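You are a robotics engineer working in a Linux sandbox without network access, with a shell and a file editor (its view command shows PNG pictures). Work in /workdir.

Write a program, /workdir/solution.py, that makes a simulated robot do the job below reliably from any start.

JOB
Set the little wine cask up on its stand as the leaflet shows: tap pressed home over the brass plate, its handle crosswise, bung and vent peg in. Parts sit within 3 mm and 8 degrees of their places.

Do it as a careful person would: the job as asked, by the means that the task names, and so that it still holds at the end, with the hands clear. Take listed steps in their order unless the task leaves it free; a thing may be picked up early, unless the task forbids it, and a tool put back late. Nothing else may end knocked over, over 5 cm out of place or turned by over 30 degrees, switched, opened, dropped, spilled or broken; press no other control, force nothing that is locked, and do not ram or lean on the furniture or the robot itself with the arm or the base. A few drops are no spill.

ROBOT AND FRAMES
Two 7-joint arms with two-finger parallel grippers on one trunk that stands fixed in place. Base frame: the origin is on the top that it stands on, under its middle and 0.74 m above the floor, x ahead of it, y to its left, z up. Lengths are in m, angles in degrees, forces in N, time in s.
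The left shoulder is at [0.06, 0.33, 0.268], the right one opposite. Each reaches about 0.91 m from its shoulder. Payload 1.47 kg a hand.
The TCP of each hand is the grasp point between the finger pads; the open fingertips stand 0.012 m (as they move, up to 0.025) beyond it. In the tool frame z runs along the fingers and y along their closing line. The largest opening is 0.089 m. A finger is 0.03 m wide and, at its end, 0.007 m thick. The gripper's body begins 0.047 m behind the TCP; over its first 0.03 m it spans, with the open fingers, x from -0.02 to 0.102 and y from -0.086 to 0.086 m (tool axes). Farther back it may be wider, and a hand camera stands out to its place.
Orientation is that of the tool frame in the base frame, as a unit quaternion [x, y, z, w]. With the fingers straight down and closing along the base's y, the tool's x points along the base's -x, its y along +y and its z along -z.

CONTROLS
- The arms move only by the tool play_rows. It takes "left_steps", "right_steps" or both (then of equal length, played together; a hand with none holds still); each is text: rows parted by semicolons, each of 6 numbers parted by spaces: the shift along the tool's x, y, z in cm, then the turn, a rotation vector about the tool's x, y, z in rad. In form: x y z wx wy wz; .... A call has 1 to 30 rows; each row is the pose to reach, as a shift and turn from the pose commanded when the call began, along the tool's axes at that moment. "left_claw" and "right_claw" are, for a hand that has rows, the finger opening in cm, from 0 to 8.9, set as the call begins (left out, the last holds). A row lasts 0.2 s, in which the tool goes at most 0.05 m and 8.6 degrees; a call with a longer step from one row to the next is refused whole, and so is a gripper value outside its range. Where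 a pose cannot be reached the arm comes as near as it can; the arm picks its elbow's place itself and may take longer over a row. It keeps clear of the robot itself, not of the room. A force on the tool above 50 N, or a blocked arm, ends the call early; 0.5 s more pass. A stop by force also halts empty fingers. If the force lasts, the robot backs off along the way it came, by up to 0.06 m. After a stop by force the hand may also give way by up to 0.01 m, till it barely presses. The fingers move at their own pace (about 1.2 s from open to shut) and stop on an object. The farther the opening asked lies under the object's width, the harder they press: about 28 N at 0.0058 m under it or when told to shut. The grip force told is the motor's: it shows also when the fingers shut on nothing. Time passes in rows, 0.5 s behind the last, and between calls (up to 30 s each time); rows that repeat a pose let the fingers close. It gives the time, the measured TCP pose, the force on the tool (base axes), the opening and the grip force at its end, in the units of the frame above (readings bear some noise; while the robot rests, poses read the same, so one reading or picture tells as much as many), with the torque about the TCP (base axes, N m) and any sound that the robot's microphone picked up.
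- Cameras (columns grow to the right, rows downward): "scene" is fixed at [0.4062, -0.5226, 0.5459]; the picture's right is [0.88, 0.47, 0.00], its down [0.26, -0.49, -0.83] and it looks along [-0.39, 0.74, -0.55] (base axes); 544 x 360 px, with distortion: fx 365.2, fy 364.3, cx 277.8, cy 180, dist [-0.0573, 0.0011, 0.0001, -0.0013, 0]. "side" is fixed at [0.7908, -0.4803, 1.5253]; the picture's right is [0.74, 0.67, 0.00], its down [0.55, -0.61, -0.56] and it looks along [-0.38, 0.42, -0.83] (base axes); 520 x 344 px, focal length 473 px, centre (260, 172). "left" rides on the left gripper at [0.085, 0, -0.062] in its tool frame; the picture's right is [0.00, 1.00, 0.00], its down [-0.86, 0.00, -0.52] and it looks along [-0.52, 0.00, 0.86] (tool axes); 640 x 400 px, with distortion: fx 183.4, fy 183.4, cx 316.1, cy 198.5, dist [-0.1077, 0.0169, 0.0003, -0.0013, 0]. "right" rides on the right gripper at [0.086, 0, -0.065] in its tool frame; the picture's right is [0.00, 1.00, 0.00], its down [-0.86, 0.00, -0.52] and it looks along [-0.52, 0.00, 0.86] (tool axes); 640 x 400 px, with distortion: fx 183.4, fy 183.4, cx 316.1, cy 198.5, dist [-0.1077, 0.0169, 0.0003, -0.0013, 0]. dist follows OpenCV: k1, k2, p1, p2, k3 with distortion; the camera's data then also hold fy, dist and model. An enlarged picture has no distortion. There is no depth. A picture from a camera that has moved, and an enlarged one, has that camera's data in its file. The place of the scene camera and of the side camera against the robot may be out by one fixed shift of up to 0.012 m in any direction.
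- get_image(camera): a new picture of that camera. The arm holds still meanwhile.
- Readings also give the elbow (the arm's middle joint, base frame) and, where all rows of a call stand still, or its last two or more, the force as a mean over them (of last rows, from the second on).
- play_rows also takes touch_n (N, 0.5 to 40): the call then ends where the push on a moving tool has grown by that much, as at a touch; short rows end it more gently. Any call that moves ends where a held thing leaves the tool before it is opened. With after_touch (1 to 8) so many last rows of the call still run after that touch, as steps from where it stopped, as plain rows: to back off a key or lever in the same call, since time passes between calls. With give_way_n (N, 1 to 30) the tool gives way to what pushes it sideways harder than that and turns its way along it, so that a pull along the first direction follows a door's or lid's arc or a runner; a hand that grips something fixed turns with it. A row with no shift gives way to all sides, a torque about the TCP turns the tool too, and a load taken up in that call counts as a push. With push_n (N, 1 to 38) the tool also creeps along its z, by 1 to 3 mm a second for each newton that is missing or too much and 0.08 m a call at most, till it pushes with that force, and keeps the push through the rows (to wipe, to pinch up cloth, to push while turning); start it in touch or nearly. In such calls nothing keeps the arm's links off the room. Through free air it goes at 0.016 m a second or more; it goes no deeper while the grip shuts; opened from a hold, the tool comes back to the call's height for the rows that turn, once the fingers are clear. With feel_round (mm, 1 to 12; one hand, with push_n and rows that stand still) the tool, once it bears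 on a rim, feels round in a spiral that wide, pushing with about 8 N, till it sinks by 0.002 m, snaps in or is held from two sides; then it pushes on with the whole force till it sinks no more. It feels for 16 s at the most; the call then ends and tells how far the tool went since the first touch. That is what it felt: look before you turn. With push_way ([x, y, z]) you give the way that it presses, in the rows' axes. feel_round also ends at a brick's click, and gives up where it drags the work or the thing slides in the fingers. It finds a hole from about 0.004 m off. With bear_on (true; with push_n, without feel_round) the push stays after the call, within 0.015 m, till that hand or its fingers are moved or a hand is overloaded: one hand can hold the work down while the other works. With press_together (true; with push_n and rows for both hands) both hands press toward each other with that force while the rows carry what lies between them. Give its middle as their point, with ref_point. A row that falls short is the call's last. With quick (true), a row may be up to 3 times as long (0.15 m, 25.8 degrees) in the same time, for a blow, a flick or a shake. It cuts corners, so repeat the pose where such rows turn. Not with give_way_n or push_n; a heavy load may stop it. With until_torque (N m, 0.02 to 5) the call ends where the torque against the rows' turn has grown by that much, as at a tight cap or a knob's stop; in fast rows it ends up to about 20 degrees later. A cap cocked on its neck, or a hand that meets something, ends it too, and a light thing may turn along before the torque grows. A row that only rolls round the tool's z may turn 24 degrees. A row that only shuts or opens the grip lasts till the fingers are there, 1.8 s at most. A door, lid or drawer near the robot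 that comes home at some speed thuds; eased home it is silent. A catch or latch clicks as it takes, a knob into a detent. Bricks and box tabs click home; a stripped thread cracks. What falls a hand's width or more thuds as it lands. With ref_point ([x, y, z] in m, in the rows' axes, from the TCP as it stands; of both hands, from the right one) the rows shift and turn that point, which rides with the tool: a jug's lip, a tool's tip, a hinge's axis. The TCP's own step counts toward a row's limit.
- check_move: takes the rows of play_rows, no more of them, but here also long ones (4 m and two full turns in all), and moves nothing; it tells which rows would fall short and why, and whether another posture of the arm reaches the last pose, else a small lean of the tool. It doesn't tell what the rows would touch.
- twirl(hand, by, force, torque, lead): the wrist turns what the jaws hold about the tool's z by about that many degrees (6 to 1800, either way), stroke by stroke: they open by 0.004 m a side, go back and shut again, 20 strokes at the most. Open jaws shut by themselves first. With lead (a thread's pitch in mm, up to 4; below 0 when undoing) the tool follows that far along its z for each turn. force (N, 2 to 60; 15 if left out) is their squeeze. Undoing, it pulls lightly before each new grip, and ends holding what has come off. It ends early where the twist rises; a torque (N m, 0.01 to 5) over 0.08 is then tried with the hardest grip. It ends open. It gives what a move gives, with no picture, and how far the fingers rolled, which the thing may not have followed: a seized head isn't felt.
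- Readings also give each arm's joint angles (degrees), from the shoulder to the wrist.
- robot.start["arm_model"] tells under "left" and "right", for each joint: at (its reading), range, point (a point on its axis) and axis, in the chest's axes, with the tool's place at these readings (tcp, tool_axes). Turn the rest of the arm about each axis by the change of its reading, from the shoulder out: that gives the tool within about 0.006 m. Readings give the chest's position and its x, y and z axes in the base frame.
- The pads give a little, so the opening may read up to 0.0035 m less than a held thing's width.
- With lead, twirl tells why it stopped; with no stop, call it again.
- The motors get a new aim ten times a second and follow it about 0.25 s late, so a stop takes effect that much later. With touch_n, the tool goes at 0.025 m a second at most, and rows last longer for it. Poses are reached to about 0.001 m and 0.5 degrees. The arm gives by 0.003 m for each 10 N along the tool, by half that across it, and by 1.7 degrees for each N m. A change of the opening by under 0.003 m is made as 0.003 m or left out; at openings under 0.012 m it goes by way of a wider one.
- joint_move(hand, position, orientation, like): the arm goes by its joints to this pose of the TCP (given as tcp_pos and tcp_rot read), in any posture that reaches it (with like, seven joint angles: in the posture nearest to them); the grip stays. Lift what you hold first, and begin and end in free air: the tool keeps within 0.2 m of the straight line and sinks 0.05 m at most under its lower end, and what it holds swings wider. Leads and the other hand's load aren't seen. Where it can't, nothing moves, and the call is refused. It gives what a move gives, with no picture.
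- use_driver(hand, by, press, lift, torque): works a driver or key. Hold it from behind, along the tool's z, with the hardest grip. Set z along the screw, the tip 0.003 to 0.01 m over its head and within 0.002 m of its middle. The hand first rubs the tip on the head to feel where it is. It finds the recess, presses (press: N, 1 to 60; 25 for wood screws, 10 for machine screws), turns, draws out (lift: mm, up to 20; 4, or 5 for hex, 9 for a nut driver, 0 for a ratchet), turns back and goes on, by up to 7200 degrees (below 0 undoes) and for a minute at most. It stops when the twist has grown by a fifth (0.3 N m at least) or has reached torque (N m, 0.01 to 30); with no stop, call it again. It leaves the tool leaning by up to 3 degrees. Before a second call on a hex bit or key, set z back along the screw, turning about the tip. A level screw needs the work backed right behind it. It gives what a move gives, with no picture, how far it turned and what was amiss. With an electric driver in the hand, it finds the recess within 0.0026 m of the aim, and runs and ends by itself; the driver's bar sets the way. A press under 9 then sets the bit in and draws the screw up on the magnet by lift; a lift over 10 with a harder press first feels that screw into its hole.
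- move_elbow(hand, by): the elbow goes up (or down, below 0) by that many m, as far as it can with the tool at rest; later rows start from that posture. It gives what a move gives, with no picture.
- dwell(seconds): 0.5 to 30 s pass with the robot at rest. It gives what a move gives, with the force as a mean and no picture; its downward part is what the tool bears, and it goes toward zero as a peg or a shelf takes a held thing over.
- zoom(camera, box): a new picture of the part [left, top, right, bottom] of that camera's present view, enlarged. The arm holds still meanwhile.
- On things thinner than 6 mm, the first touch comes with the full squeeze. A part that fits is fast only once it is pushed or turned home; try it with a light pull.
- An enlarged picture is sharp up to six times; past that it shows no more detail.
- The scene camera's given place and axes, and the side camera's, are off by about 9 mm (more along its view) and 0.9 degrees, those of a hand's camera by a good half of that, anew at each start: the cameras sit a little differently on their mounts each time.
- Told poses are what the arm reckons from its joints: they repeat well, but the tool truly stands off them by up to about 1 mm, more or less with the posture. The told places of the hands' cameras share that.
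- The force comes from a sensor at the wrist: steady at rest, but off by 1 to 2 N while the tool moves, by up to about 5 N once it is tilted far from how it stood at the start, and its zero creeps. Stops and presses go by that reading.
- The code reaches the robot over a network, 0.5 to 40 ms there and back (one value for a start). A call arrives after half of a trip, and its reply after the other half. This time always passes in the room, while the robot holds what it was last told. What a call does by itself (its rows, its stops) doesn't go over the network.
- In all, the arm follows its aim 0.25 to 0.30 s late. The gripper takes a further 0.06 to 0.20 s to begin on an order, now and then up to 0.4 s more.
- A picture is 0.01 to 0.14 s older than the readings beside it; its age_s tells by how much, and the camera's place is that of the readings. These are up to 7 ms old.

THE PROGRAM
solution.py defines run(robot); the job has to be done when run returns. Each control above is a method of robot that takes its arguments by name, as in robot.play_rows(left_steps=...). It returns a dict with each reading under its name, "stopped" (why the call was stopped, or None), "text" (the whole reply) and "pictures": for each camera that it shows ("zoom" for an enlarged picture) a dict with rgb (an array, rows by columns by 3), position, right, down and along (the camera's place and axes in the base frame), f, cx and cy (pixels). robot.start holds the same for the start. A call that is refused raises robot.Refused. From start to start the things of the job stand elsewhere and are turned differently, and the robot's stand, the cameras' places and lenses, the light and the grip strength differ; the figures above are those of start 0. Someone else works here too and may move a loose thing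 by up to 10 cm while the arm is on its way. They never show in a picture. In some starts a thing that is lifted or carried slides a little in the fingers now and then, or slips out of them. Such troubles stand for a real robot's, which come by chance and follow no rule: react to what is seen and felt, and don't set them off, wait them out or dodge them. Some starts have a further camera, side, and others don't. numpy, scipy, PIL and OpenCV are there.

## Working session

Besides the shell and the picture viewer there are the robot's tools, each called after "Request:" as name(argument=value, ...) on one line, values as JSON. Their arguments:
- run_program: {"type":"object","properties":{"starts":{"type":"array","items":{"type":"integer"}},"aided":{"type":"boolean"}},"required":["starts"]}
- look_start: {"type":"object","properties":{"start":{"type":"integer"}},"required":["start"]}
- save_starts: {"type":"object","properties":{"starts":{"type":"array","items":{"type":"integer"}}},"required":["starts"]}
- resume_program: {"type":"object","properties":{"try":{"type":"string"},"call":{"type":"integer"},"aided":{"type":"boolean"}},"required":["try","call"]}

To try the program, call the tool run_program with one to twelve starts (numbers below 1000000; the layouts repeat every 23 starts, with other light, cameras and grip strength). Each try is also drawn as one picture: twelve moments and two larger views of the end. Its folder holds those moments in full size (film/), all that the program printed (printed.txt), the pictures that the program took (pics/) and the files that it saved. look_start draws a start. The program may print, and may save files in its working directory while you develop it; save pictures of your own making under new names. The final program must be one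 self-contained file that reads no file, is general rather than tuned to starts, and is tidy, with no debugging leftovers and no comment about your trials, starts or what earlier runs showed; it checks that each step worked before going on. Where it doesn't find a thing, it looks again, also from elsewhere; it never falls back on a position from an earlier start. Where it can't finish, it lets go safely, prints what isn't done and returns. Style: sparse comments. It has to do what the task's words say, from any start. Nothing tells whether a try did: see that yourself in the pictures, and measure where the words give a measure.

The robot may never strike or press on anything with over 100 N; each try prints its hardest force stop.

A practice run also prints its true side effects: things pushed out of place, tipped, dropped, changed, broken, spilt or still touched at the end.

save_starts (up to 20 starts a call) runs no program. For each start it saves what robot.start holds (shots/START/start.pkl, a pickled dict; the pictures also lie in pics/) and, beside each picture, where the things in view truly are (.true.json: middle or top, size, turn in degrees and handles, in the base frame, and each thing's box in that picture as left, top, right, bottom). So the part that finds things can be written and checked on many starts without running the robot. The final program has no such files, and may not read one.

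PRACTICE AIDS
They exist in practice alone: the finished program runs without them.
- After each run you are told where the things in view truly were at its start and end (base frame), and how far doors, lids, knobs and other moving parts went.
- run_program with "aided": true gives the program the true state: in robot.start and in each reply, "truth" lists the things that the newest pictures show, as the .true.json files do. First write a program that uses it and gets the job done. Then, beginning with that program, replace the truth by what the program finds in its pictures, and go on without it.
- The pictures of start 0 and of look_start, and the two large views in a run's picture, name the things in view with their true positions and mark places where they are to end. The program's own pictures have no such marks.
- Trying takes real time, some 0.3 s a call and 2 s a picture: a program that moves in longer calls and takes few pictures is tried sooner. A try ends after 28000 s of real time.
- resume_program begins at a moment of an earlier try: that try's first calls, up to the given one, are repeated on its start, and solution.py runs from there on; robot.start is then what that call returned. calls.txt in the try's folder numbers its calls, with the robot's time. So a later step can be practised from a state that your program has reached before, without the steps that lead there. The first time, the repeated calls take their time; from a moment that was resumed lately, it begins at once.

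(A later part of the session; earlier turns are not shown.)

```bash
cd /workdir/dev; cat p1_geo.py p2_shapes.py
```

```text
"""Sets the table cask up on its stand, in the leaflet's order.

Parts are found by fitting their edges to the hand cameras' pictures. The right hand builds the stand, lays the cask
on it and steadies it; the left hand fits tap, handle, bung and vent peg. Poses are 4x4 matrices in the base frame.
"""
from functools import cache, cached_property, partial
from itertools import cycle, islice, product
from typing import NamedTuple

import cv2
import numpy as np
from numpy.lib.stride_tricks import sliding_window_view
from scipy.optimize import least_squares
from scipy.spatial import ConvexHull
from scipy.spatial.transform import Rotation

MM = 1e-3
X, Y, Z = np.eye(3)
inv, norm = np.linalg.inv, np.linalg.norm


class Trouble(Exception):
    """A step did not work."""


class Blocked(Trouble):
    """The robot refused a move."""


def attempt(action, *args, failure=Trouble):
    try:
        action(*args)
    except failure:
        return False
    return True


def shift(x=0.0, y=0.0, z=0.0):
    T = np.eye(4)
    T[:3, 3] = x, y, z
    return T


def turn(axis, degrees):
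    T = np.eye(4)
    T[:3, :3] = cv2.Rodrigues(np.asarray(axis, float) * np.radians(degrees))[0]
    return T


def frame(origin, axes):
    T = shift(*origin)
    T[:3, :3] = Rotation.from_matrix(np.array(axes).T).as_matrix()
    return T


def twist(v):
    return shift(*v[:3]) @ turn(v[3:], 180 / np.pi)


def untwist(T):
    return np.r_[T[:3, 3], Rotation.from_matrix(T[:3, :3]).as_rotvec()]


def flat(x, y, z, yaw):
    return shift(x, y, z) @ turn(Z, yaw)


def raised(T, height):
    return shift(0, 0, height) @ T


def hanging(point, yaw, lean=0.0):
    """Tool pose with the fingers down, the camera toward the bearing yaw and the wrist leaning that way too."""
    return flat(*point, yaw) @ turn(X, 180) @ turn(Y, -lean)


def bearing(T):
    return np.degrees(np.arctan2(T[1, 0], T[0, 0]))


def tilt(T):
    return np.degrees(np.arccos(np.clip(T[2, 2], -1, 1)))


def wrap(degrees, period=360):
    return (degrees + period / 2) % period - period / 2


def facing(T, yaw, period):
    """Of the poses that look alike every period degrees about their z, the one whose bearing is nearest to yaw."""
    return T @ turn(Z, period * np.round(wrap(yaw - bearing(T)) / period))


def apply(T, points):
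    return np.asarray(points) @ T[:3, :3].T + T[:3, 3]


def unit(v):
    return v / np.maximum(norm(v, axis=-1, keepdims=True), 1e-12)


def apart(A, B):
    """Distance and angle between two poses."""
    v = untwist(inv(A) @ B)
    return norm(v[:3]), np.degrees(norm(v[3:]))


def spread(x=0, y=0, z=0, roll=0, pitch=0, yaw=0):
    """Uncertainty of a pose along its own axes, given in mm and degrees."""
    return np.r_[np.array([x, y, z]) * MM, np.radians([roll, pitch, yaw])]


def across(axis):
    u = unit(np.cross(axis, Y if abs(axis[1]) < 0.9 else X))
    return u, np.cross(axis, u)


class Shape:
    """Edges, round surfaces and convex solids of a part; built in mm, kept in m."""

    def __init__(self, name, step, contrast=5.0):
        self.name, self.step, self.contrast = name, step, contrast
        self.points, self.ways = np.zeros((0, 3)), np.zeros((0, 3))
        self.corners, self.hulls, self.solids, self.cones = np.zeros((0, 3)), [], [], []

    def _add(self, points, ways):
        self.points = np.vstack([self.points, points * MM])
        self.ways = np.vstack([self.ways, ways])

    def _stations(self, length, least=1):
        n = max(least, round(length / self.step))
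        return (np.arange(n)[:, None] + 0.5) / n

    def line(self, a, b):
        a, b = np.array(a, float), np.array(b, float)
        t = self._stations(norm(b - a), 2)
        self._add(a + (0.04 + 0.92 * t) * (b - a), np.tile(unit(b - a), (len(t), 1)))

    def outline(self, points):
        for a, b in zip(points, points[1:] + points[:1]):
            self.line(a, b)

    def rect(self, x, y, z):
        self.outline([(x[0], y[0], z), (x[1], y[0], z), (x[1], y[1], z), (x[0], y[1], z)])

    def ring(self, centre, axis, radius):
        u, w = across(axis)
        a = 2 * np.pi * self._stations(2 * np.pi * radius, 10)
        self._add(np.array(centre) + radius * (np.cos(a) * u + np.sin(a) * w), np.cos(a) * w - np.sin(a) * u)

    def solid(self, points):
        hull = ConvexHull(np.array(points, float) * MM)
        self.corners = np.vstack([self.corners, hull.points])
        self.hulls.append(hull)
        self.solids.append(np.unique(hull.equations.round(7), axis=0))

    def block(self, x, y, z):
        self.solid([(a, b, c) for a in x for b in y for c in z])

    def box(self, x, y, z, foot=True):
        self.block(x, y, z)
        for c in z if foot else z[1:]:
            self.rect(x, y, c)
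        for a in x:
            for b in y:
                self.line((a, b, z[0]), (a, b, z[1]))

    def rounded(self, x, y, z, radius):
        """A box with rounded edges, which show only as outlines."""
        ends = np.array([x, y, z]) + (radius, -radius)
        corners = np.array([(a, b, c) for a in ends[0] for b in ends[1] for c in ends[2]])
        for k, axis in enumerate((X, Y, Z)):
            t = self._stations(ends[k, 1] - ends[k, 0]) * (ends[k, 1] - ends[k, 0])
            for start in corners[corners[:, k] == ends[k, 0]]:
                self.cones.append(((start + t * axis) * MM, np.full_like(t, radius * MM), 0, axis))
        ways = unit(np.array([(a, b, c) for a in (-1, 0, 1) for b in (-1, 0, 1) for c in (-1, 0, 1)], float))
        self.solid((corners[:, None] + radius * ways).reshape(-1, 3))

    def plate(self, profile, half, pieces, smooth=()):
        """A profile in x and z, drawn out along y; pieces are its convex parts, smooth the x where it has no corner."""
        for y in (-half, half):
            self.outline([(x, y, z) for x, z in profile])
        for x, z in profile:
            if abs(x) not in smooth:
                self.line((x, -half, z), (x, half, z))
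        for piece in pieces:
            self.solid([(x, y, z) for x, z in piece for y in (-half, half)])

    def turned(self, origin, axis, profile, rings=None):
        """A convex body of revolution from (station, radius) pairs."""
        origin = np.array(origin, float)
        u, w = across(axis)
        for k in range(len(profile)) if rings is None else rings:
            self.ring(origin + profile[k][0] * axis, axis, profile[k][1])
        for (t0, r0), (t1, r1) in zip(profile, profile[1:]):
            s = self._stations(t1 - t0)
            self.cones.append(((origin + (t0 + s * (t1 - t0)) * axis) * MM, (r0 + s * (r1 - r0)) * MM,
                               (r1 - r0) / (t1 - t0), axis))
        self.solid([origin + t * axis + r * (np.cos(a) * u + np.sin(a) * w)
                    for t, r in profile for a in np.arange(16) * np.pi / 8])

    @property
    def core(self):
        return self.hulls[0].points.mean(0)

    @cached_property
    def middle(self):
        return (self.corners.min(0) + self.corners.max(0)) / 2

    @cached_property
    def size(self):
        return np.ptp(self.corners, axis=0).max()

    @cached_property
    def skin(self):
        """Points along the edges of the solids."""
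        pairs = [hull.points[face[[k - 1, k]]] for hull in self.hulls for face in hull.simplices for k in range(3)]
        return np.unique(np.vstack([np.linspace(a, b, 2 + int(norm(b - a) / 0.007)) for a, b in pairs]).round(4), axis=0)

    def edges(self, eye):
        """Edge points and their directions, with the outlines of round surfaces as seen from eye."""
        points, ways = [self.points], [self.ways]
        for centres, radii, slope, axis in self.cones:
            d = eye - centres
            height = d @ axis[:, None]
            out = d - height * axis
            cos = (radii + slope * height) / np.maximum(norm(out, axis=1, keepdims=True), 1e-9)
            ok = abs(cos[:, 0]) < 0.98
            cos, out = cos[ok], unit(out[ok])
            for side in (-1, 1):
                radial = cos * out + side * np.sqrt(1 - cos ** 2) * np.cross(axis, out)
                points.append(centres[ok] + radii[ok] * radial)
                ways.append(unit(axis + slope * radial))
        return np.vstack(points), np.vstack(ways)

    def gaps(self, points):
        """About how far each point stays outside the solids; below 0 inside."""
        gaps = np.ones(points.shape[:-1])
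        for hull, planes in zip(self.hulls, self.solids):
            outside = np.array(np.maximum(hull.min_bound - points, points - hull.max_bound).max(-1))
            near = outside < 0.04
            outside[near] = (points[near] @ planes[:, :3].T + planes[:, 3]).max(-1)
            gaps = np.minimum(gaps, outside)
        return gaps

    def hides(self, eye, points, margin):
        """Which points lie behind the solids, grown by margin."""
        hidden = np.zeros(len(points), bool)
        rays = points - eye
        for planes in self.solids:
            start = planes[:, :3] @ eye + planes[:, 3] - margin
            rate = rays @ planes[:, :3].T
            t = -start / np.where(abs(rate) < 1e-12, 1e-12, rate)
            enter = np.where(rate <= -1e-12, t, 0).max(1)
            leave = np.where(rate > -1e-12, t, 1).min(1)
            hidden |= np.maximum(enter, 0) < np.minimum(leave, 1)
        return hidden


def clearance(points, things):
    """How far each point stays from the (shape, pose) pairs."""
    gaps = np.ones(np.shape(points)[:-1])
    for shape, T in things:
        gaps = np.minimum(gaps, shape.gaps(apply(inv(T), points)))
    return gaps


def gap(shape, T, things):
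    """About how far a shape at T stays from the bench and from the (shape, pose) pairs near it."""
    points, middle = apply(T, shape.skin), apply(T, shape.middle)
    gaps = [points[:, 2].min()]
    for other, pose in things:
        if other.gaps(apply(inv(pose), middle)) < 0.7 * shape.size:
            theirs = apply(inv(T) @ pose, other.skin)
            gaps += [other.gaps(apply(inv(pose), points)).min(),
                     shape.gaps(theirs[norm(theirs - shape.middle, axis=1) < 0.7 * shape.size]).min(initial=1)]
    return min(gaps)


SLOTS = (-65, 15)
TRAY_HOLES = ((-80, 5.5), (-25, 5.3), (30, 8.5), (80, 3.1))


def make_base():
    s = Shape("base", 5)
    s.block((-110, 110), (-60, 60), (0, 20))
    s.rect((-110, 110), (-60, 60), 20)
    s.ring((75, 0, 20.5), Z, 25.8)
    s.step = 2.5
    for x in SLOTS:
        s.rect((x - 6.35, x + 6.35), (-25.4, 25.4), 20)
    return s


def make_saddle():
    s = Shape("saddle", 2.5)
    horn = [(6.8, 49), (19.5, 52), (31, 58.7), (40.3, 68), (46, 68)]
    half = [(6.8, 29)] + horn + [(46, 15), (25, 15), (25, 0)]
    pieces = [[(-25, 0), (25, 0), (25, 29), (-25, 29)]]
    for side in (-1, 1):
        pieces += [[(side * a[0], 15), (side * a[0], a[1]), (side * b[0], b[1]), (side * (b[0] + 1e-3), 15)]
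                   for a, b in zip(horn, horn[1:])]
        pieces.append([(side * 6.8, 15), (side * 6.8, 49), (side * 46, 58), (side * 46, 15)])
    s.plate(half + [(-x, z) for x, z in half[::-1]], 6, pieces, smooth=(19.5, 31))
    return s


def make_rail():
    s = Shape("rail", 3, contrast=60)
    half = [(58, 20), (58, 0), (46.7, 0), (46.7, 7.3), (33.3, 7.3), (33.3, 0)]
    s.plate(half + [(-x, z) for x, z in half[::-1]], 6, [[(-58, 7.3), (58, 7.3), (58, 20), (-58, 20)]])
    for x in ((-58, -46.7), (-33.3, 33.3), (46.7, 58)):
        s.block(x, (-6, 6), (0, 20))
    return s


def make_rack():
    s = Shape("rack", 4)
    for y in ((-54.5, -42.5), (-27.5, 27.5), (42.5, 54.5)):
        s.block((-49.7, 49.7), y, (0, 15))
        s.rect((-49.7, 49.7), y, 15)
        for x in (-40, 40):
            s.ring((x, sum(y) / 2, 17), Z, 3.1)
    return s


def cask_radius(x):
    return 52 - 7.8 * (x / 70) ** 2


def make_cask():
    s = Shape("cask", 5)
    s.turned((0, 0, 0), X, [(x, cask_radius(x)) for x in np.linspace(-70, 70, 9)], rings=[])
    for hoop_edge in (20, 29.1, 58, 69.2):
        for side in (-1, 1):
            s.ring((side * hoop_edge, 0, 0), X, cask_radius(hoop_edge))
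    s.step = 2
    for lug in ((-27, -22), (22, 27)):
        s.box(lug, (-10.6, 10.6), (51.5, 75), foot=False)
    s.ring((0, 0, 51.7), Z, 8.37)
    return s


def make_tray():
    s = Shape("tray", 5)
    s.block((-110, 110), (-22, 22), (0, 18))
    s.rect((-110, 110), (-22, 22), 18)
    return s


def make_hole(x, radius):
    s = Shape("tray hole", radius / 7)
    s.ring((x, 0, 18), Z, radius)
    s.corners = s.points
    return s


def make_chock():
    s = Shape("chock", 5)
    for ends in ((-46, -34), (34, 46)):
        s.block(ends, (-46, 46), (0, 27))
        s.block((-34, 34), ends, (0, 12))
    return s


def make_surroundings():
    """The robot's columns and trunk, with the room that the arms leave them, and the space where the leaflet stands."""
    s = Shape("surroundings", 50)
    for y in (-330, 330):
        s.turned((60, y, 0), Z, [(0, 74), (330, 74)])
    s.turned((10, -5, 0), Z, [(0, 70), (140, 70)])
    s.turned((25, -5, 0), unit(Z - 0.18 * X), [(0, 45), (500, 45)])
    s.solid([(x, y, z) for y in (-400, 700) for x, z in ((-75, 0), (-300, 0), (-150, 280), (-300, 280))])
    return s


def make_tap():
    s = Shape("tap", 1.5)
    s.turned((0, 0, 0), Z, [(-9.1, 9), (12, 9)])
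    s.ring((0, 0, 12), Z, 6.35)
    s.turned((0, 0, 0), Z, [(-29, 5), (-9.1, 5)], rings=[0])
    s.turned((0, 0, 0), -X, [(7, 7), (30, 7)], rings=[1])
    s.turned((0, 0, 0), -X, [(30, 7), (32, 9), (36, 9)], rings=[1, 2])
    s.turned((0, 0, 0), -X, [(36, 5.5), (47, 5.5), (49, 4.2)], rings=[2])
    return s


def make_handle():
    s = Shape("handle", 1.5)
    s.rounded((-4, 4), (-15, 15), (4, 20), 1.7)
    s.turned((0, 0, 0), Z, [(0, 7), (4, 7)])
    s.turned((0, 0, 0), Z, [(-16, 3.7), (-14.8, 4.7), (0, 4.7)], rings=[0])
    return s


def make_bung():
    s = Shape("bung", 1.5)
    s.turned((0, 0, 0), Z, [(0, 13), (12, 13)])
    s.ring((0, 0, 12), Z, 4.15)
    s.turned((0, 0, 0), Z, [(-13, 7), (-11.5, 8), (0, 8)], rings=[0])
    return s


def make_peg():
    s = Shape("vent peg", 1.2)
    s.turned((0, 0, 0), Z, [(0, 5.9), (13, 6.5), (17, 4.5)], rings=[0, 2])
    s.turned((0, 0, 0), Z, [(-15, 1.8), (-14, 2.5), (0, 2.5)], rings=[1])
    return s


def make_head():
    s = Shape("cask head", 4)
    s.ring((70, 0, 0), X, 44.3)
    s.ring((70, 0, 0), X, 38)
    s.step = 0.7
    s.ring((60, 0, -20), X, 5.85)
    s.corners = s.points
    return s


def fingertip(opening):
    """How far the fingertips stand beyond the TCP; the linkage swings them forward as they close."""
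    return np.sqrt(0.055 ** 2 - (opening / 2 - 0.0089) ** 2) - 0.030


def make_gripper(opening):
    s = Shape("gripper", 5)
    w, tip = opening / 2 / MM, fingertip(opening) / MM
    for side in (-1, 1):
        s.solid([(x, side * y, z) for x in (-15.5, 15.5)
                 for y, z in ((w, tip), (w + 8, tip), (w, tip - 42), (w + 16, tip - 42))])
        s.solid([(x, side * y, z) for x in (-19, 19)
                 for y, z in ((w + 4, tip - 40), (w + 26, tip - 36), (w + 45, tip - 62), (10, -70), (60, -70))])
    s.block((-40, 39), (-60, 60), (-200, -46))
    return s


@cache
def make_hand(opening):
    s = make_gripper(opening)
    s.solid([(x, y, z) for y in (-25, 25) for x, z in ((40, -45), (106, -45), (106, -90), (55, -190), (40, -190))])
    s.block((-60, 60), (-60, 60), (-200, -170))
    return s


BASE, SADDLE, RAIL, RACK, CASK, TRAY = make_base(), make_saddle(), make_rail(), make_rack(), make_cask(), make_tray()
HEAD, TAP, HANDLE, BUNG, PEG = make_head(), make_tap(), make_handle(), make_bung(), make_peg()
CHOCK, SURROUNDINGS = make_chock(), make_surroundings()


class Grip(NamedTuple):
    """The tool's pose in a part's frame, the part's width there, and the opening before and after."""
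    pose: np.ndarray
    width: float
    opening: float


def pinch(point, axis, width, spare=12):
    """Two faces to hold a part by, as a grip that is yet to be turned about its closing line and set to a depth."""
    u, w = across(axis)
    return Grip(frame(np.array(point) * MM, [w, axis, u]), width * MM, (width + spare) * MM)


PINCHES = {
    SADDLE: [pinch((x, 0, 42), X, 39.2, 4.5) for x in (-26.4, 26.4)] + [pinch((0, 0, 8), X, 50)]
    + [pinch((x, 0, z), Y, 12) for x in (-32, 32) for z in (28, 45)],
    RAIL: [pinch((x, 0, 12), Y, 12) for x in (-50, -22, 0, 22, 50)] + [pinch((x, 0, 10), Z, 20) for x in (-22, 0, 22)],
    CASK: [pinch((0, 0, 64), X, 54, 16)] + [pinch((x, 0, 64), Y, 21.2) for x in (-24.5, 24.5)],
    TAP: [pinch((-20, 0, 0), X, 58, 8), pinch((0, 0, 2), Y, 18, 10), pinch((0, 0, -21), X, 10, 10),
          pinch((-34, 0, 0), Y, 18, 10), pinch((-34, 0, 0), Z, 18, 10)],
    HANDLE: [pinch((x, 0, z), Y, 30, 8) for x in (-2.5, 2.5) for z in (9, 16)]
    + [pinch((0, 0, 14), X, 8, 10), pinch((0, 0, -8), Y, 9.4, 8)],
    BUNG: [pinch((0, 0, z), Y, 26, 8) for z in (4, 8)] + [pinch((0, 0, -7), Y, 16, 8)],
    PEG: [pinch((0, 0, z), Y, 12.7, 8) for z in (6, 11)]}
```

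```bash
cd /workdir/dev; cat p3_vision.py p4_arm.py
```

```text
BINS = 8


def edge_maps(image, contrast=5.0):
    """For each edge direction, a map from 0 to 1 of how clearly a sharp edge runs through each pixel."""
    gx = cv2.Sobel(image, cv2.CV_32F, 1, 0, ksize=1)
    gy = cv2.Sobel(image, cv2.CV_32F, 0, 1, ksize=1)
    maps = []
    for a in np.arange(BINS) * np.pi / BINS:
        c, s = np.cos(a), np.sin(a)
        along, beside = np.zeros((2, 9, 9), np.float32)
        for t in range(-3, 4):
            along[round(4 + t * c), round(4 - t * s)] += 1 / 7
        for t in (-4, 4):
            beside[round(4 + t * s), round(4 + t * c)] = 0.4
        g = cv2.filter2D(cv2.addWeighted(gx, c, gy, s, 0), -1, along)
        g = np.sqrt(cv2.transform(g * g, np.ones((1, 3), np.float32)))
        maps.append(np.maximum(0, g - cv2.filter2D(g, -1, beside)))
    maps = np.array(maps)
    maps *= maps >= 0.75 * maps.max(0)
    return maps / (maps + contrast)


def edge_bin(normals):
    return np.round(np.arctan2(normals[:, 1], normals[:, 0]) * BINS / np.pi).astype(int) % BINS


class View:
    """A picture with its camera; mount is the correction of the camera's told pose."""

    def __init__(self, picture, mount, tool=None, opening=0.0):
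        self.image = cv2.GaussianBlur(np.asarray(picture["rgb"], np.float32), (0, 0), 0.8)
        self.size = np.array(self.image.shape[1::-1])
        self.focal = np.array([picture["f"], picture.get("fy", picture["f"])])
        self.centre = np.array([picture["cx"], picture["cy"]]) - 0.5
        self.dist = np.array(picture.get("dist", np.zeros(5)), float)
        self.told = frame(picture["position"], [picture[k] for k in ("right", "down", "along")])
        self.mount, self.tool, self.opening = mount, tool, opening
        self.hand = [] if tool is None else [(make_gripper(opening), tool)]
        self._maps = None

    @property
    def pose(self):
        return self.told @ self.mount

    @property
    def maps(self):
        if self._maps is None:
            self._maps = edge_maps(self.image)
        return self._maps

    def pixels(self, C):
        """Pixels of points given in the camera's frame; far off the picture where it can't see them."""
        xy = C[..., :2] / np.maximum(C[..., 2:], 1e-3)
        x, y = xy[..., 0], xy[..., 1]
        r = np.minimum(x * x + y * y, 7.0)
        k1, k2, p1, p2 = self.dist[:4]
        bent = xy * (1 + k1 * r + k2 * r * r)[..., None]
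        bent += np.stack([2 * p1 * x * y + p2 * (r + 2 * x * x), p1 * (r + 2 * y * y) + 2 * p2 * x * y], -1)
        return np.where(C[..., 2:] > 0.01, np.clip(bent * self.focal + self.centre, -9999, 9999), -9999)

    def project(self, points):
        return self.pixels(apply(inv(self.pose), points))

    def inside(self, uv):
        return ((uv > 5) & (uv < self.size - 6)).all(-1)

    def sample(self, uv):
        uv = uv.astype(np.float32)
        return cv2.remap(self.image, uv[..., 0], uv[..., 1], cv2.INTER_LINEAR, borderMode=cv2.BORDER_REPLICATE)

    def sees(self, points, others=()):
        ok = self.inside(self.project(points))
        for shape, T in list(others) + self.hand:
            back = inv(T)
            ok[ok] = ~shape.hides(apply(back, self.pose[:3, 3]), apply(back, points[ok]), 0.3 * MM)
        return ok

    def trace(self, shape, T, others=()):
        """The visible edge points of a part: pixels, edge normals, and pixel motion for twists of the part."""
        eye = apply(inv(T), self.pose[:3, 3])
        P, D = shape.edges(eye)
        ok = self.sees(apply(T, P), others)
        ok[ok] = ~shape.hides(eye, P[ok], -0.15 * MM)
        ok &= norm(np.cross(unit(P - eye), D), axis=1) > 0.2
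        M = inv(self.pose) @ T
        P, D, R = P[ok], D[ok], M[:3, :3]
        C = apply(M, P)
        uv = self.pixels(C)
        rate = np.stack([(self.pixels(C + 1e-6 * e) - uv) / 1e-6 for e in (X, Y, Z)], -1)
        tangent = unit(np.einsum("nij,nj->ni", rate, D @ R.T))
        return uv, tangent[:, ::-1] * (-1, 1), np.concatenate([rate @ R, np.cross(P[:, None], rate @ R)], 2)

    def nearest_edges(self, uv, normals, reach):
        """Offset along each normal to the likeliest edge within about reach pixels, and its strength from 0 to 1."""
        steps = np.arange(-reach - 5, reach + 5.1, 0.5)
        lines = uv[:, None] + steps[:, None] * normals[:, None]
        tangents = (normals[:, ::-1] * (-1, 1))[:, None]
        profile = np.mean([self.sample(lines + t * tangents) for t in (-3, -1.5, 0, 1.5, 3)], 0)
        slope = norm(profile[:, 4:] - profile[:, :-4], axis=2)
        sharp = np.maximum(0, slope[:, 7:-7] - 0.8 * np.minimum(slope[:, :-14], slope[:, 14:]))
        slope, steps = slope[:, 6:-6], steps[9:-9]
        peak = (slope[:, 1:-1] >= slope[:, :-2]) & (slope[:, 1:-1] >= slope[:, 2:])
        strength = peak * sharp / (sharp + 5.0)
        i, k = np.arange(len(uv)), (strength * np.exp(-0.5 * (steps / reach) ** 2)).argmax(1)
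        a, b, c = slope[i, k], slope[i, k + 1], slope[i, k + 2]
        return steps[k] + 0.25 * np.clip((a - c) / np.minimum(a - 2 * b + c, -1e-6), -1, 1), strength[i, k]


def scan(views, shape, T, sigma, others):
    """The best match on a grid over the pose's three least certain freedoms."""
    traces = [(view, *view.trace(shape, T, others)) for view in views]
    traces = [t for t in traces if len(t[1])]
    if not traces:
        return T
    motion = np.sqrt(np.mean(np.concatenate([t[3] for t in traces]) ** 2, (0, 1)) * 2) * sigma
    free = [k for k in np.argsort(-motion)[:3] if motion[k] > 0.8]
    if not free:
        return T
    step = max(1.5, (np.prod(5 * motion[free]) / 12000) ** (1 / len(free)))
    axes = [np.arange(-n, n + 1) * step / m for m in motion[free] for n in [int(2.5 * m / step + 0.5)]]
    grid = np.stack(np.meshgrid(*axes), -1).reshape(-1, len(free))
    score, count = np.zeros(len(grid)), 0
    for view, uv, normals, rate in traces:
        some = slice(None, None, 1 + len(uv) // 350)
        width = 2 * int(step / 2 + 0.3) + 1
        maps = np.array([cv2.blur(cv2.dilate(m, np.ones((width, width))), (3, 3)) for m in view.maps])
        moved = uv[some] + np.tensordot(grid * sigma[free], rate[some][:, :, free], (1, 2))
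        at = np.clip(moved + 0.5, 0, view.size - 1).astype(np.int32)
        score += maps[edge_bin(normals[some]), at[..., 1], at[..., 0]].sum(1)
        count += at.shape[1]
    v = np.zeros(6)
    v[free] = grid[np.argmax(score / count - 0.004 * (grid ** 2).sum(1))] * sigma[free]
    return T @ twist(v)


def refine(views, shape, T, prior, sigma, others, reaches=(5, 4, 3, 2, 2)):
    """Robust least squares on the offsets of the edges."""
    for reach in reaches:
        rows = [np.zeros((0, 8))]
        for view in views:
            uv, normals, rate = view.trace(shape, T, others)
            if len(uv):
                rows.append(np.column_stack([*view.nearest_edges(uv, normals, reach),
                                             np.einsum("ni,nij->nj", normals, rate) * sigma]))
        rows = np.vstack(rows)
        offset, strength, J = rows[:, 0], rows[:, 1], rows[:, 2:]
        sofar = np.divide(untwist(inv(prior) @ T), sigma, out=np.zeros(6), where=sigma > 0)
        v = np.zeros(6)
        for width in (1.0, 0.6, 0.4, 0.4):
            w = 0.5 * strength ** 2 / (1 + ((offset - J @ v) / (width * reach)) ** 2) ** 2
            v = np.linalg.solve(J.T @ (J * w[:, None]) + np.eye(6), J.T @ (w * offset) - sofar)
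        T = T @ twist(v * sigma)
    return T


def edge_hits(views, shape, T, others):
    """From 0 to 1 for each visible edge point: how well it lies on an edge; and how far it faces the part's x and y."""
    hits, weights = [np.zeros(0)], [np.zeros((0, 2))]
    for view in views:
        uv, normals, rate = view.trace(shape, T, others)
        if len(uv):
            offset, strength = view.nearest_edges(uv, normals, 2)
            hits.append(np.minimum(1, strength / 0.6) * np.exp(-0.5 * (offset / 1.2) ** 2))
            weights.append(unit(np.einsum("ni,nij->nj", normals, rate[:, :, :3]))[:, :2] ** 2)
    return np.concatenate(hits), np.concatenate(weights)


def match(views, shape, T, others=()):
    """From 0 to 1: how well the part's visible edges lie on edges in the pictures, also those that run crosswise."""
    hits, weights = edge_hits(views, shape, T, others)
    overall = hits.sum() / max(len(hits), 30)
    return (overall + min((hits @ weights + 2 * overall) / (weights.sum(0) + 2))) / 2


def support(views, shape, T, others=()):
    """Like match, but summed, so that a pose gains nothing by hiding edges."""
    return (edge_hits(views, shape, T, others)[0] - 0.4).sum()


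def fit(views, shape, T, sigma, others=()):
    """Pose of a part near T, and its match."""
    found = refine(views, shape, scan(views, shape, T, sigma, others), T, sigma, others)
    return found, match(views, shape, found, others)


def plan_grid(centre, half, cell, z):
    ticks = np.arange(-half, half + 1) * cell
    return np.stack(np.broadcast_arrays(centre[0] + ticks, centre[1] + ticks[:, None], z), -1)


def peaks(score, count, spacing):
    """Rows and columns of the highest values, no two within spacing of each other."""
    score = score.copy()
    for _ in range(count):
        j, i = np.unravel_index(score.argmax(), score.shape)
        yield j, i
        score[max(0, j - spacing):j + spacing + 1, max(0, i - spacing):i + spacing + 1] = -np.inf


def candidates(views, shape, rests, centre, radius, period, others, count):
    """Likely poses of a part, count for each way it may rest, from plan views at its edges' heights; best first."""
    extent = max(norm(apply(rest, shape.corners)[:, :2], axis=1).max() for rest in rests)
    cell = min(1.25 * MM, norm(shape.corners, axis=1).max() / 40)
    margin, half, layer = int(extent / cell) + 2, int(radius / cell), 5 * cell
    spots = plan_grid(centre, half, cell, 0)[::2, ::2]

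    @cache
    def windows(level):
        total = 0
        for view in views:
            uv = view.project(plan_grid(centre, half + margin, cell, level * layer))
            found = edge_maps(view.sample(uv), shape.contrast) * view.inside(uv).astype(np.float32)
            near = [cv2.blur(cv2.dilate(m, np.ones((3, 3))), (3, 3)) for m in found]
            total += np.array([m - 0.7 * cv2.blur(m, (15, 15)) for m in near])
        return sliding_window_view(total, (2 * half + 1,) * 2, (1, 2))[..., ::2, ::2]

    found = []
    for rest in rests:
        eye = apply(inv(rest), Z)
        P, D = shape.edges(eye)
        ok = np.flatnonzero(~shape.hides(eye, P, -0.15 * MM) & (abs(D @ rest[2, :3]) < 0.8))
        weight, ok = np.sqrt(len(ok)), ok[::1 + len(ok) // 160]
        P, D = apply(rest, P[ok]), D[ok] @ rest[:3, :3].T
        levels, yaws, scores = np.round(P[:, 2] / layer), np.arange(0, period, min(15, 250 / margin)), []
        for yaw in yaws:
            R = turn(Z, yaw)[:2, :2]
            i, j = np.round(P[:, :2] @ R.T / cell).astype(int).T + margin
            bins = edge_bin((D[:, :2] @ R.T)[:, ::-1] * (-1, 1))
            scores.append(sum(windows(level)[bins[k], j[k], i[k]].sum(0)
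                              for level in np.unique(levels) for k in [levels == level]))
        score, best = np.max(scores, 0) / len(ok), np.argmax(scores, 0)
        score[clearance(spots + Z * apply(rest, shape.core)[2], others) < 3 * MM] = -1
        found += [(weight * score[j, i], flat(*spots[j, i], yaws[best[j, i]]) @ rest)
                  for j, i in peaks(score, count, margin // 3)]
    return [T for _, T in sorted(found, key=lambda f: -f[0])]


def resting(shape, T):
    """The part, turned by T, on the bench with its middle over the origin."""
    return shift(*-apply(T, shape.middle)[:2], -apply(T, shape.corners)[:, 2].min()) @ T


def leanings(shape, period):
    """The part on the bench, tilted every way; of tilts that look alike, only one."""
    for pitch in range(0, 181, 15):
        count = max(1, round(np.sin(np.radians(pitch)) * period / 15))
        for yaw in np.arange(count) * period / count:
            yield resting(shape, turn(X, pitch) @ turn(Z, yaw))


def tumbled(views, shape, period, spot, radius, others, guesses):
    """Pose of a part that lies anyhow near spot, on something about as high, or as one of the guesses; its match."""
    rests = [raised(T, max(spot[2], 0.014) + dz) for T in leanings(shape, period) for dz in (-0.013, 0.003)]
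    sigma = spread(3, 3, 3, 6, 6, 4)
    found = [refine(views, shape, T, T, sigma, others, (12, 8, 5, 4, 3))
             for T in guesses + candidates(views, shape, rests, spot, radius, 360, others, 1)[:60]]
    for scale, count in ((1, 8), (0.5, 4), (0.3, 1)):
        found = sorted(found, key=lambda T: -support(views, shape, T, others))[:count]
        found = [fit(views, shape, T, sigma * scale, others)[0] for T in found]
    return found[0], np.mean([fit([view], shape, found[0], sigma * 0.1, others)[1] for view in views])


def changes(before, after, size, others):
    """Spots on the bench where a thing of about that size shows in the later picture alone, each after its score."""
    cell = 2 * MM
    grid = plan_grid(after.tool[:2, 3] - (0.03, 0), 125, cell, 0.022)
    old, new = (norm(np.gradient(np.log(view.sample(view.project(grid)) + 20), axis=(0, 1)), axis=(0, 3))
                for view in (before, after))
    seen = after.sees(grid.reshape(-1, 3), others).reshape(new.shape).astype(np.float32)
    fresh = np.clip(new - 1.3 * cv2.dilate(old, np.ones((3, 3))) - 0.01, 0, 0.05) * cv2.erode(seen, np.ones((5, 5)))
    score = cv2.GaussianBlur(fresh, (0, 0), size / 3 / cell)
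    return [(score[j, i], grid[j, i] * (1, 1, 0)) for j, i in peaks(score, 8, int((0.015 + size / 2) / cell))]


def camera_mount(sightings, shape):
    """Mount correction that reconciles (view, fitted pose) pairs of one part on the bench; the part's pose, the misfit."""
    marks = shape.points[::8]
    seen = [apply(inv(view.pose) @ T, marks) for view, T in sightings]
    first = sightings[0][1]

    def part(v):
        return flat(first[0, 3] + v[6], first[1, 3] + v[7], 0, bearing(first) + np.degrees(v[8]))

    def misfit(v):
        rows = []
        for (view, _), C in zip(sightings, seen):
            D = apply(inv(view.told @ twist(v[:6])) @ part(v), marks)
            rows.append((unit(D) - unit(C)) * norm(C, axis=1, keepdims=True) / MM)
        return np.r_[np.concatenate(rows).ravel(), v[:6] / spread(5, 5, 10, 0.5, 0.5, 0.5)]
    best = least_squares(misfit, np.zeros(9), x_scale=0.01)
    return twist(best.x[:6]), part(best.x), np.sqrt(3 * np.mean(best.fun[:-6] ** 2)) * MM


POSTURES = {"right": (40, 0, 40, 130, 0, 58, 40), "left": (45, -25, -60, 155, 160, -38, -80)}
POSTURE_WEIGHTS = np.array([0.3, 0.3, 0.5, 0.1, 1, 0.1, 0]) * 0.02


class Arm:
    """One arm with its gripper and hand camera."""

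    def __init__(self, robot, side, readings):
        self.robot, self.side, self.readings = robot, side, readings
        model, chest = readings["arm_model"][side], np.array(readings["chest position"])
        self.zero, self.limits = np.array(model["at"]), np.array(model["range"]).T
        self.joints = list(zip(chest + model["point"], unit(np.array(model["axis"]))))
        self.home = frame(chest + model["tcp"], model["tool_axes"])
        self.mount, self.calibrated = np.eye(4), False
        self.lens = View(readings["pictures"][side], self.mount)
        self.rig = inv(self.pose) @ self.lens.told
        self.column = self.joints[0][0][:2]
        self.aim, self.heard, self.free = self.pose, "", np.zeros(3)
        self.load = self.hold = None

    def read(self, name):
        return np.array(self.readings[f"{self.side}_{name}"], float)

    @property
    def pose(self):
        return frame(self.read("tcp_pos"), Rotation.from_quat(self.read("tcp_rot")).as_matrix().T)

    @property
    def opening(self):
        return float(self.read("opening"))

    @property
    def force(self):
        return self.read("ft_force") - self.free

    def tare(self):
        self.free = self.read("ft_force")

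    def call(self, control, **args):
        try:
            reply = getattr(self.robot, control)(**args)
        except self.robot.Refused as refusal:
            raise Blocked(f"the {self.side} arm refused: {refusal}") from None
        self.readings.update(reply)
        self.heard += str(reply.get("heard") or "")
        if self.load and self.opening < self.hold.width - 0.005:
            part, self.aim = self.unload(), self.pose
            part.lost = True
            raise Trouble(f"the {part.shape.name} left the fingers")
        return reply

    def unload(self, onto=None):
        part, self.load = self.load, None
        part.put(part.pose, onto)
        return part

    def release(self, onto=None):
        self.unload(onto)
        self.grip(self.hold.opening)

    def carrying(self, T):
        """The tool's pose that brings the held part to T."""
        return T @ inv(self.load.local)

    def chain(self, angles):
        """How the link behind each joint has moved from the model's posture."""
        T = np.eye(4)
        for (point, axis), angle in zip(self.joints, angles - self.zero):
            T = T @ shift(*point) @ turn(axis, angle) @ shift(*-point)
            yield T

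    def forward(self, angles):
        return list(self.chain(angles))[-1] @ self.home

    def posture(self, T):
        """Joint angles for a tool pose, close to this arm's working posture."""
        usual = np.array(POSTURES[self.side], float)

        def misfit(q, margin):
            v = untwist(inv(T) @ self.forward(q))
            room = np.minimum(q - self.limits[0], self.limits[1] - q)
            return np.r_[3000 * v[:3], 1000 * v[3:], POSTURE_WEIGHTS * (q - usual), 0.2 * np.maximum(0, margin - room)]
        q = usual.copy()
        q[6] += bearing(inv(self.forward(usual)) @ T)
        for margin in (np.r_[[6] * 6, -720], 6):
            q = least_squares(misfit, q, args=(margin,), x_scale=30, max_nfev=60).x
            q[6] = wrap(q[6])
        return q

    def reaches(self, T, things):
        """Whether the tool can be at T with forearm and wrist clear of the bench and the things."""
        q = self.posture(T)
        elbow, wrist, _, flange = [apply(link, point) for link, (point, _) in zip(self.chain(q), self.joints)][3:]
        limb = np.linspace([elbow, flange], wrist, 8)
        distance, angle = apart(T, self.forward(q))
        return (distance < MM and angle < 0.3 and min(np.minimum(q - self.limits[0], self.limits[1] - q)) > 2
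                and limb[..., 2].min() > 0.07 and clearance(limb, things).min() > 0.055)

    def halfway(self, T):
        """The middle of the way to T, which keeps clear of the arm's own column."""
        half = (self.pose[:3, 3] + T[:3, 3]) / 2
        out = half[:2] - self.column
        if apart(self.pose, T)[0] > 0.12 and norm(out) < 0.21:
            half[:2] = self.column + 0.21 * unit(np.array([abs(out[0]), out[1]]))
        return half

    def travel(self, T, splits=2):
        """Through free air by the joints, in legs that stay near the direct way."""
        angles, goal = self.read("joint angles"), self.posture(T)
        midway = self.forward((angles + goal) / 2)
        off = midway[:3, 3] - self.halfway(T)
        if splits and (norm(off) > 0.04 or off[2] < -0.01) and abs(goal[4] - angles[4]) < 90:
            attempt(self.travel, shift(*-off) @ midway, splits - 1, failure=Blocked)
            return self.travel(T, splits - 1)
        try:
            stopped = self.call("joint_move", hand=self.side, position=T[:3, 3].tolist(), like=goal.tolist(),
                                orientation=Rotation.from_matrix(T[:3, :3]).as_quat().tolist())["stopped"]
        except Blocked:
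            distance, angle = apart(self.pose, T)
            if distance > 0.06 or angle > 30 or self.move(T) or apart(self.pose, T)[0] > 0.003:
                raise
            return
        self.aim = self.pose if stopped else T
        if stopped:
            raise Trouble(f"the {self.side} hand was stopped on its way")

    def rows(self, poses):
        rows = [untwist(inv(self.aim) @ T) * (100, 100, 100, 1, 1, 1) for T in poses]
        return {f"{self.side}_steps": ";".join(" ".join(f"{v:.5f}" for v in row) for row in rows)}

    def play(self, poses, opening=None, **options):
        """Runs through tool poses, one a row; tells why the call was stopped, if it was."""
        options.update(self.rows(poses))
        if opening is not None:
            options[f"{self.side}_claw"] = 100 * opening
        stopped = self.call("play_rows", **options)["stopped"] or ""
        distance, angle = apart(poses[-1], self.pose)
        astray = (distance > 1.3 * MM or angle > 0.8) and norm(self.force) < 3
        self.aim = self.pose if stopped or astray or "push_n" in options else poses[-1]
        if "limit" in stopped or "blocked" in stopped:
            raise Trouble(f"the {self.side} hand was stopped on its way")
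        return stopped

    def move(self, T, step=0.02, **options):
        """In a straight line, about step a row; tells whether a touch ended the move."""
        for _ in range(2):
            v = untwist(inv(self.aim) @ T)
            n = int(np.clip(np.ceil(max(norm(v[:3]) / step, np.degrees(norm(v[3:])) / 6)), 1, 30))
            stopped = self.play([self.aim @ twist(v * k / n) for k in range(1, n + 1)], **options)
            if "left the tool" not in stopped:
                break
        return bool(stopped)

    def nudge(self, by):
        """A short step, then a rest for a steady force reading."""
        self.play([shift(*by) @ self.aim] * 3)

    def lean(self, down, anchor):
        """A nudge downward that sheds sideways force and keeps the tool over anchor."""
        aside = self.force / 5 * MM + (anchor - self.pose)[:3, 3] / 2
        self.nudge(np.r_[np.clip(aside[:2], -MM, MM), -down])

    def rise(self, height, step=0.02):
        self.move(raised(self.aim, height), step)

    def grip(self, opening):
        if abs(opening - self.opening) > 0.002 or opening == 0:
            self.play([self.aim] * 2, opening)

    def look(self):
        return View(self.call("get_image", camera=self.side)["pictures"][self.side], self.mount, self.pose, self.opening)

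    def close_up(self, points, margin=0.006):
        """An enlarged picture of these points."""
        C = apply(inv(self.pose @ self.rig @ self.mount), points)
        size, uv = self.lens.size, np.clip(self.lens.pixels(C[C[:, 2] > 0.02]), 0, self.lens.size)
        if not len(uv):
            return self.look()
        scale = self.lens.focal[0] / max(np.median(C[:, 2]), 0.05)
        half = (uv.max(0) - uv.min(0)) / 2 + margin * scale
        half = size * np.clip(max(*half / size, 0.1 * MM * scale), 1 / 12, 0.5)
        middle = np.clip((uv.max(0) + uv.min(0)) / 2, half, size - half)
        box = np.clip(np.r_[middle - half, middle + half], 0, np.r_[size, size]).tolist()
        return View(self.call("zoom", camera=self.side, box=box)["pictures"]["zoom"], self.mount, self.pose, self.opening)
```

```bash
cd /workdir/dev; cat p5_bench.py
```

```text
ON_BENCH = spread(2, 2, 0.4, 0.2, 0.2, 2)
SEATED = spread(1.5, 1.5, 1.5, 1.5, 1.5, 1.5)
PARK = {"left": hanging((0.3, 0.6, 0.25), 90), "right": hanging((0.33, -0.15, 0.25), 0)}
FAIR_MATCH, GOOD_MATCH, SURE_MATCH = 0.45, 0.6, 0.7


class Part:
    """A thing whose pose is kept relative to what carries it, and how it stands and is gripped before it is fitted."""

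    def __init__(self, shape, arm, period=180, rest=np.eye(4), grip=None, hover=0.07, yaw=90):
        self.shape, self.arm, self.period, self.rest, self.yaw = shape, arm, period, rest, yaw
        self.grip, self.hover = grip, hover
        self.carrier = self.local = self.taken_from = None
        self.lost = False

    @property
    def pose(self):
        return self.local if self.carrier is None else self.carrier.pose @ self.local

    @property
    def known(self):
        return self.local is not None and not self.lost and getattr(self.carrier, "known", True)

    def put(self, pose, carrier=None):
        self.carrier, self.local = carrier, pose if carrier is None else inv(carrier.pose) @ pose

    @property
    def corners(self):
        return apply(self.pose, self.shape.corners)

    @property
    def viewpoint(self):
        return raised(self.grip.pose, self.hover)


class Bench:
    """What stands where, and the looks, moves and grips that all steps use."""

    def __init__(self, robot):
        readings = dict(robot.start)
        left, right = self.left, self.right = Arm(robot, "left", readings), Arm(robot, "right", readings)
        self.base, self.rack, self.tray = Part(BASE, right, 360), Part(RACK, right, yaw=-90), Part(TRAY, left)
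        self.saddles = [Part(SADDLE, right, grip=Grip(hanging((0, 0, 0.042), 0, -12), 0.012, 0.032), yaw=-90)
                        for _ in SLOTS]
        self.rail = Part(RAIL, right, grip=Grip(hanging((0, 0, 0.029), 0, 8), 0.012, 0.026), hover=0.1)
        self.cask = Part(CASK, right, 180, shift(0, 0, 0.058), Grip(hanging((0, 0, 0.077), -90), 0.054, 0.078), 0.06)
        self.tap = Part(TAP, left, 360, shift(0, 0, 0.0305) @ turn(Y, 2),
                        Grip(hanging((0, 0, -0.006), -10, 14) @ shift(0.005, 0, -0.025), 0.018, 0.029), 0.05)
        self.handle, self.bung, self.peg = (
            Part(shape, left, period, shift(0, 0, 0.018),
                 Grip(hanging((0, 0, 0.0025 + fingertip(width)), 0), width, width + 0.012))
            for shape, period, width in ((HANDLE, 180, 0.03), (BUNG, 1, 0.026), (PEG, 1, 0.013)))
        self.holes = dict(zip((self.tap, self.handle, self.bung, self.peg), TRAY_HOLES))
        self.parts = [self.base, self.rack, self.tray, *self.saddles, self.rail, self.cask, *self.holes]
        self.fixtures = [(SURROUNDINGS, np.eye(4))]
        self.regions = {self.rack: (0.18, -0.1), self.rail: (0.25, -0.08), self.cask: (0.1, 0.13), self.tray: (0.2, 0.45)}
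        front, rear = self.saddles
        self.places = {front: (self.base, flat(SLOTS[1] * MM, 0, 0.005, -90)),
                       rear: (self.base, flat(SLOTS[0] * MM, 0, 0.005, -90)),
                       self.rail: (self.base, shift(-0.025, 0, 0.027)),
                       self.cask: (self.base, shift(-0.025, 0, 0.104)),
                       self.tap: (self.cask, shift(0.096, 0, -0.02)),
                       self.handle: (self.tap, shift(0, 0, 0.012)),
                       self.bung: (self.cask, shift(0, 0, 0.052)),
                       self.peg: (self.bung, shift(0, 0, 0.012))}

    def host(self, part):
        return self.places[part][0]

    def place(self, part):
        return self.host(part).pose @ self.places[part][1]

    def offset(self, part):
        """How far a part is from its place, in the place's axes."""
        return (inv(self.place(part)) @ part.pose)[:3, 3]

    def at_place(self, part):
        distance, angle = apart(self.place(part), facing(part.pose, bearing(self.place(part)), part.period))
        return distance < 2.3 * MM and angle < 5

    def fitted(self, part):
        return part.carrier is self.host(part) and self.at_place(part)

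    def others(self, part):
        return [(p.shape, p.pose) for p in self.parts if p is not part and p.known]

    def clashes(self, part, T):
        """Whether a part at T would be inside something else."""
        return clearance(apply(T, part.shape.core), self.others(part)) < 2 * MM

    def measure(self, arm, part, sigma, shape=None, guesses=(), enough=GOOD_MATCH):
        """Refits a part in a close-up; the match, or 0 where it doesn't show as expected."""
        shape, others, found = shape or part.shape, self.others(part), []
        view = arm.close_up(apply(part.pose, shape.corners), 0.004 + 2 * max(sigma[:3]))
        for scale in (1, 2.5):
            found += [fit([view], shape, T, sigma * scale, others) for T in guesses or [part.pose]]
            T, quality = max(found, key=lambda f: support([view], shape, f[0], others))
            if quality >= GOOD_MATCH:
                break
        if quality < enough:
            return 0
        part.put(T, part.carrier)
        return quality

    def spot(self, view, part, centre, radius, sigma=ON_BENCH):
        """Poses at which a picture seems to show a part, the likeliest first."""
        others = self.others(part)
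        found = [fit([view], part.shape, T, sigma, others)
                 for T in candidates([view], part.shape, [part.rest], centre, radius, max(part.period, 15), others, 4)]
        return [facing(T, part.yaw, part.period) for T, quality in found
                if quality > FAIR_MATCH and not self.clashes(part, T)]

    def go(self, arm, T):
        """Up, over the things in the way, and down to T."""
        distance, angle = apart(arm.aim, T)
        if distance < 0.012 and angle < 5:
            return arm.move(T, 0.006)
        if self.base.known and gap(make_hand(round(arm.opening, 3)), T, self.others(arm.load)) < -3 * MM:
            raise Blocked(f"something is in the {arm.side} hand's way")
        way = np.linspace([arm.pose[:2, 3], T[:2, 3]], arm.halfway(T)[:2], 15).reshape(-1, 2)
        below = max(0.025, arm.pose[2, 3] - arm.load.corners[:, 2].min()) if arm.load else 0.025
        height = max(below + 0.03, 0.22 * any(part.lost for part in self.parts))
        for part in self.parts:
            if part.known and not any(p is arm.load for p in (part, part.carrier)):
                P = part.corners
                aside = norm(P[:, None, :2] - way, axis=2).min(1)
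                height = max(height, *(P[:, 2] + np.where(aside < 0.1, below + 0.02, np.where(aside < 0.15, -0.02, -1))))
        if arm.pose[2, 3] < height - 0.003:
            arm.rise(height - arm.pose[2, 3])
        arm.travel(raised(T, max(0, height - T[2, 3])))
        if height > T[2, 3]:
            arm.move(T)

    def park(self, arm):
        if apart(arm.pose, PARK[arm.side])[0] > 0.01:
            self.go(arm, PARK[arm.side])

    def make_way(self, arm):
        self.park(self.left if arm is self.right else self.right)

    def sightings(self, part, centre, radius):
        """Likely poses of a part, from one viewpoint after another."""
        arm, side = part.arm, 1 if part.arm is self.left else -1
        for dx, dy, yaw in ((0, 0, 0), (0, 0.04, 60), (0.04, -0.05, -50), (0.03, 0.08, 10)):
            spot = np.clip(centre[0] + dx, 0.2 if centre[1] > 0.2 else 0.14, 0.33), centre[1] + side * dy, 0.23
            if attempt(self.go, arm, hanging(spot, yaw if arm is self.right else 60 + yaw / 2)):
                yield from self.spot(arm.look(), part, centre, radius)[:2]

    def inspect(self, part, viewpoint):
        """Measures a part from viewpoint, a pose in the part's frame."""
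        sigma = ON_BENCH if part.carrier is None else SEATED
        return attempt(self.go, part.arm, part.pose @ viewpoint) and self.measure(part.arm, part, sigma)

    def search(self, part, viewpoint, centre, radius):
        """Looks round for a part that stands on the bench as it should."""
        last = part.carrier, part.local
        for guess in self.sightings(part, centre, radius):
            part.put(guess)
            if (self.inspect(part, viewpoint) and self.inspect(part, viewpoint) >= SURE_MATCH
                    and not self.clashes(part, part.pose)):
                return
            part.carrier, part.local = last
        part.lost = part.known and part in self.places
        raise Trouble(f"the {part.shape.name} was not found")

    def find_base(self):
        self.locate(self.base, hanging((-0.025, 0, 0.26), -90))
        return True

    def locate(self, part, viewpoint):
        """Measures a part as last seen, else where its stand has gone, else wherever the pictures show it."""
        if part.local is None:
            self.search(part, viewpoint, self.regions[part], 0.2)
        elif not (self.inspect(part, viewpoint)
                  or (part.carrier is self.base and self.find_base() and self.inspect(part, viewpoint))):
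            self.search(part, viewpoint, part.pose[:2, 3], 0.14)
        if apart(part.arm.pose, part.pose @ viewpoint)[0] > 0.008 and not self.inspect(part, viewpoint):
            raise Trouble(f"the {part.shape.name} is no longer where it was")

    def seize(self, arm, part, grip):
        """Goes on from a viewpoint close by and grips a part."""
        goal = part.pose @ grip.pose
        arm.move(shift(*(arm.aim - goal)[:3, 3] / 2) @ goal)
        arm.move(goal, 0.005, touch_n=5)
        if apart(arm.pose, goal)[0] < 0.005:
            arm.grip(0)
        if not -0.004 < arm.opening - grip.width < 0.002:
            part.put(part.pose)
            part.lost = True
            arm.grip(grip.opening)
            raise Trouble(f"the fingers did not close square on the {part.shape.name}")
        slip = untwist(inv(goal) @ arm.pose) * (1, 0, 1, 0, 1, 0)
        part.taken_from = part.pose
        part.put(arm.pose @ inv(grip.pose @ twist(slip)), arm)
        arm.load, arm.hold = part, grip

    def take(self, part):
        part.arm.grip(part.grip.opening)
        self.locate(part, part.viewpoint)
        self.seize(part.arm, part, part.grip)

    def lift(self, arm):
        """Lifts what has just been gripped, but leaves it if it holds fast."""
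        part = arm.load
        if arm.move(raised(arm.aim, 0.025), 0.003, touch_n=15):
            arm.release()
            part.lost = True
            raise Trouble(f"the {part.shape.name} does not come free")

    def check_hold(self, arm, slides=(0,)):
        """Refits the held part, which can only slide and turn along the pads."""
        part, yaws = arm.load, [0]
        closing = abs(part.local[1, :3]) > 0.7
        sigma = spread(*np.where(closing, 0.3, (1, 1, 2.2)), *np.where(closing, 2, 0.4))
        if part is self.tap:
            sigma[5], yaws = np.radians(2), range(-12, 13, 4)
        guesses = [raised(part.pose, -slide) @ turn(Z, yaw) for slide in slides for yaw in yaws]
        if not self.measure(arm, part, sigma, guesses=guesses, enough=FAIR_MATCH):
            raise Trouble(f"the {part.shape.name} has shifted in the fingers")

    def ease_down(self, arm, T, heights, limit):
        """Lowers the held part by steps through these heights above T; tells whether it stayed under that force."""
        arm.play([arm.carrying(raised(T, heights[0] + 0.002))] * 3)
        arm.tare()
        for height in heights:
            arm.play([arm.carrying(raised(T, height))] * 3)
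            if arm.force[2] > limit:
                arm.nudge(Z * (arm.force[2] / 3 + 0.5) * MM)
                return False
        return True

    def put_back(self, arm):
        """Sets what the hand holds down where it came from."""
        part = arm.load
        if part:
            goal = arm.carrying(part.taken_from)
            self.go(arm, raised(goal, 0.04))
            arm.move(raised(goal, -0.002), 0.003, touch_n=4)
            arm.release()
            part.lost = True
            arm.move(arm.aim @ shift(0, 0, -0.05))
```

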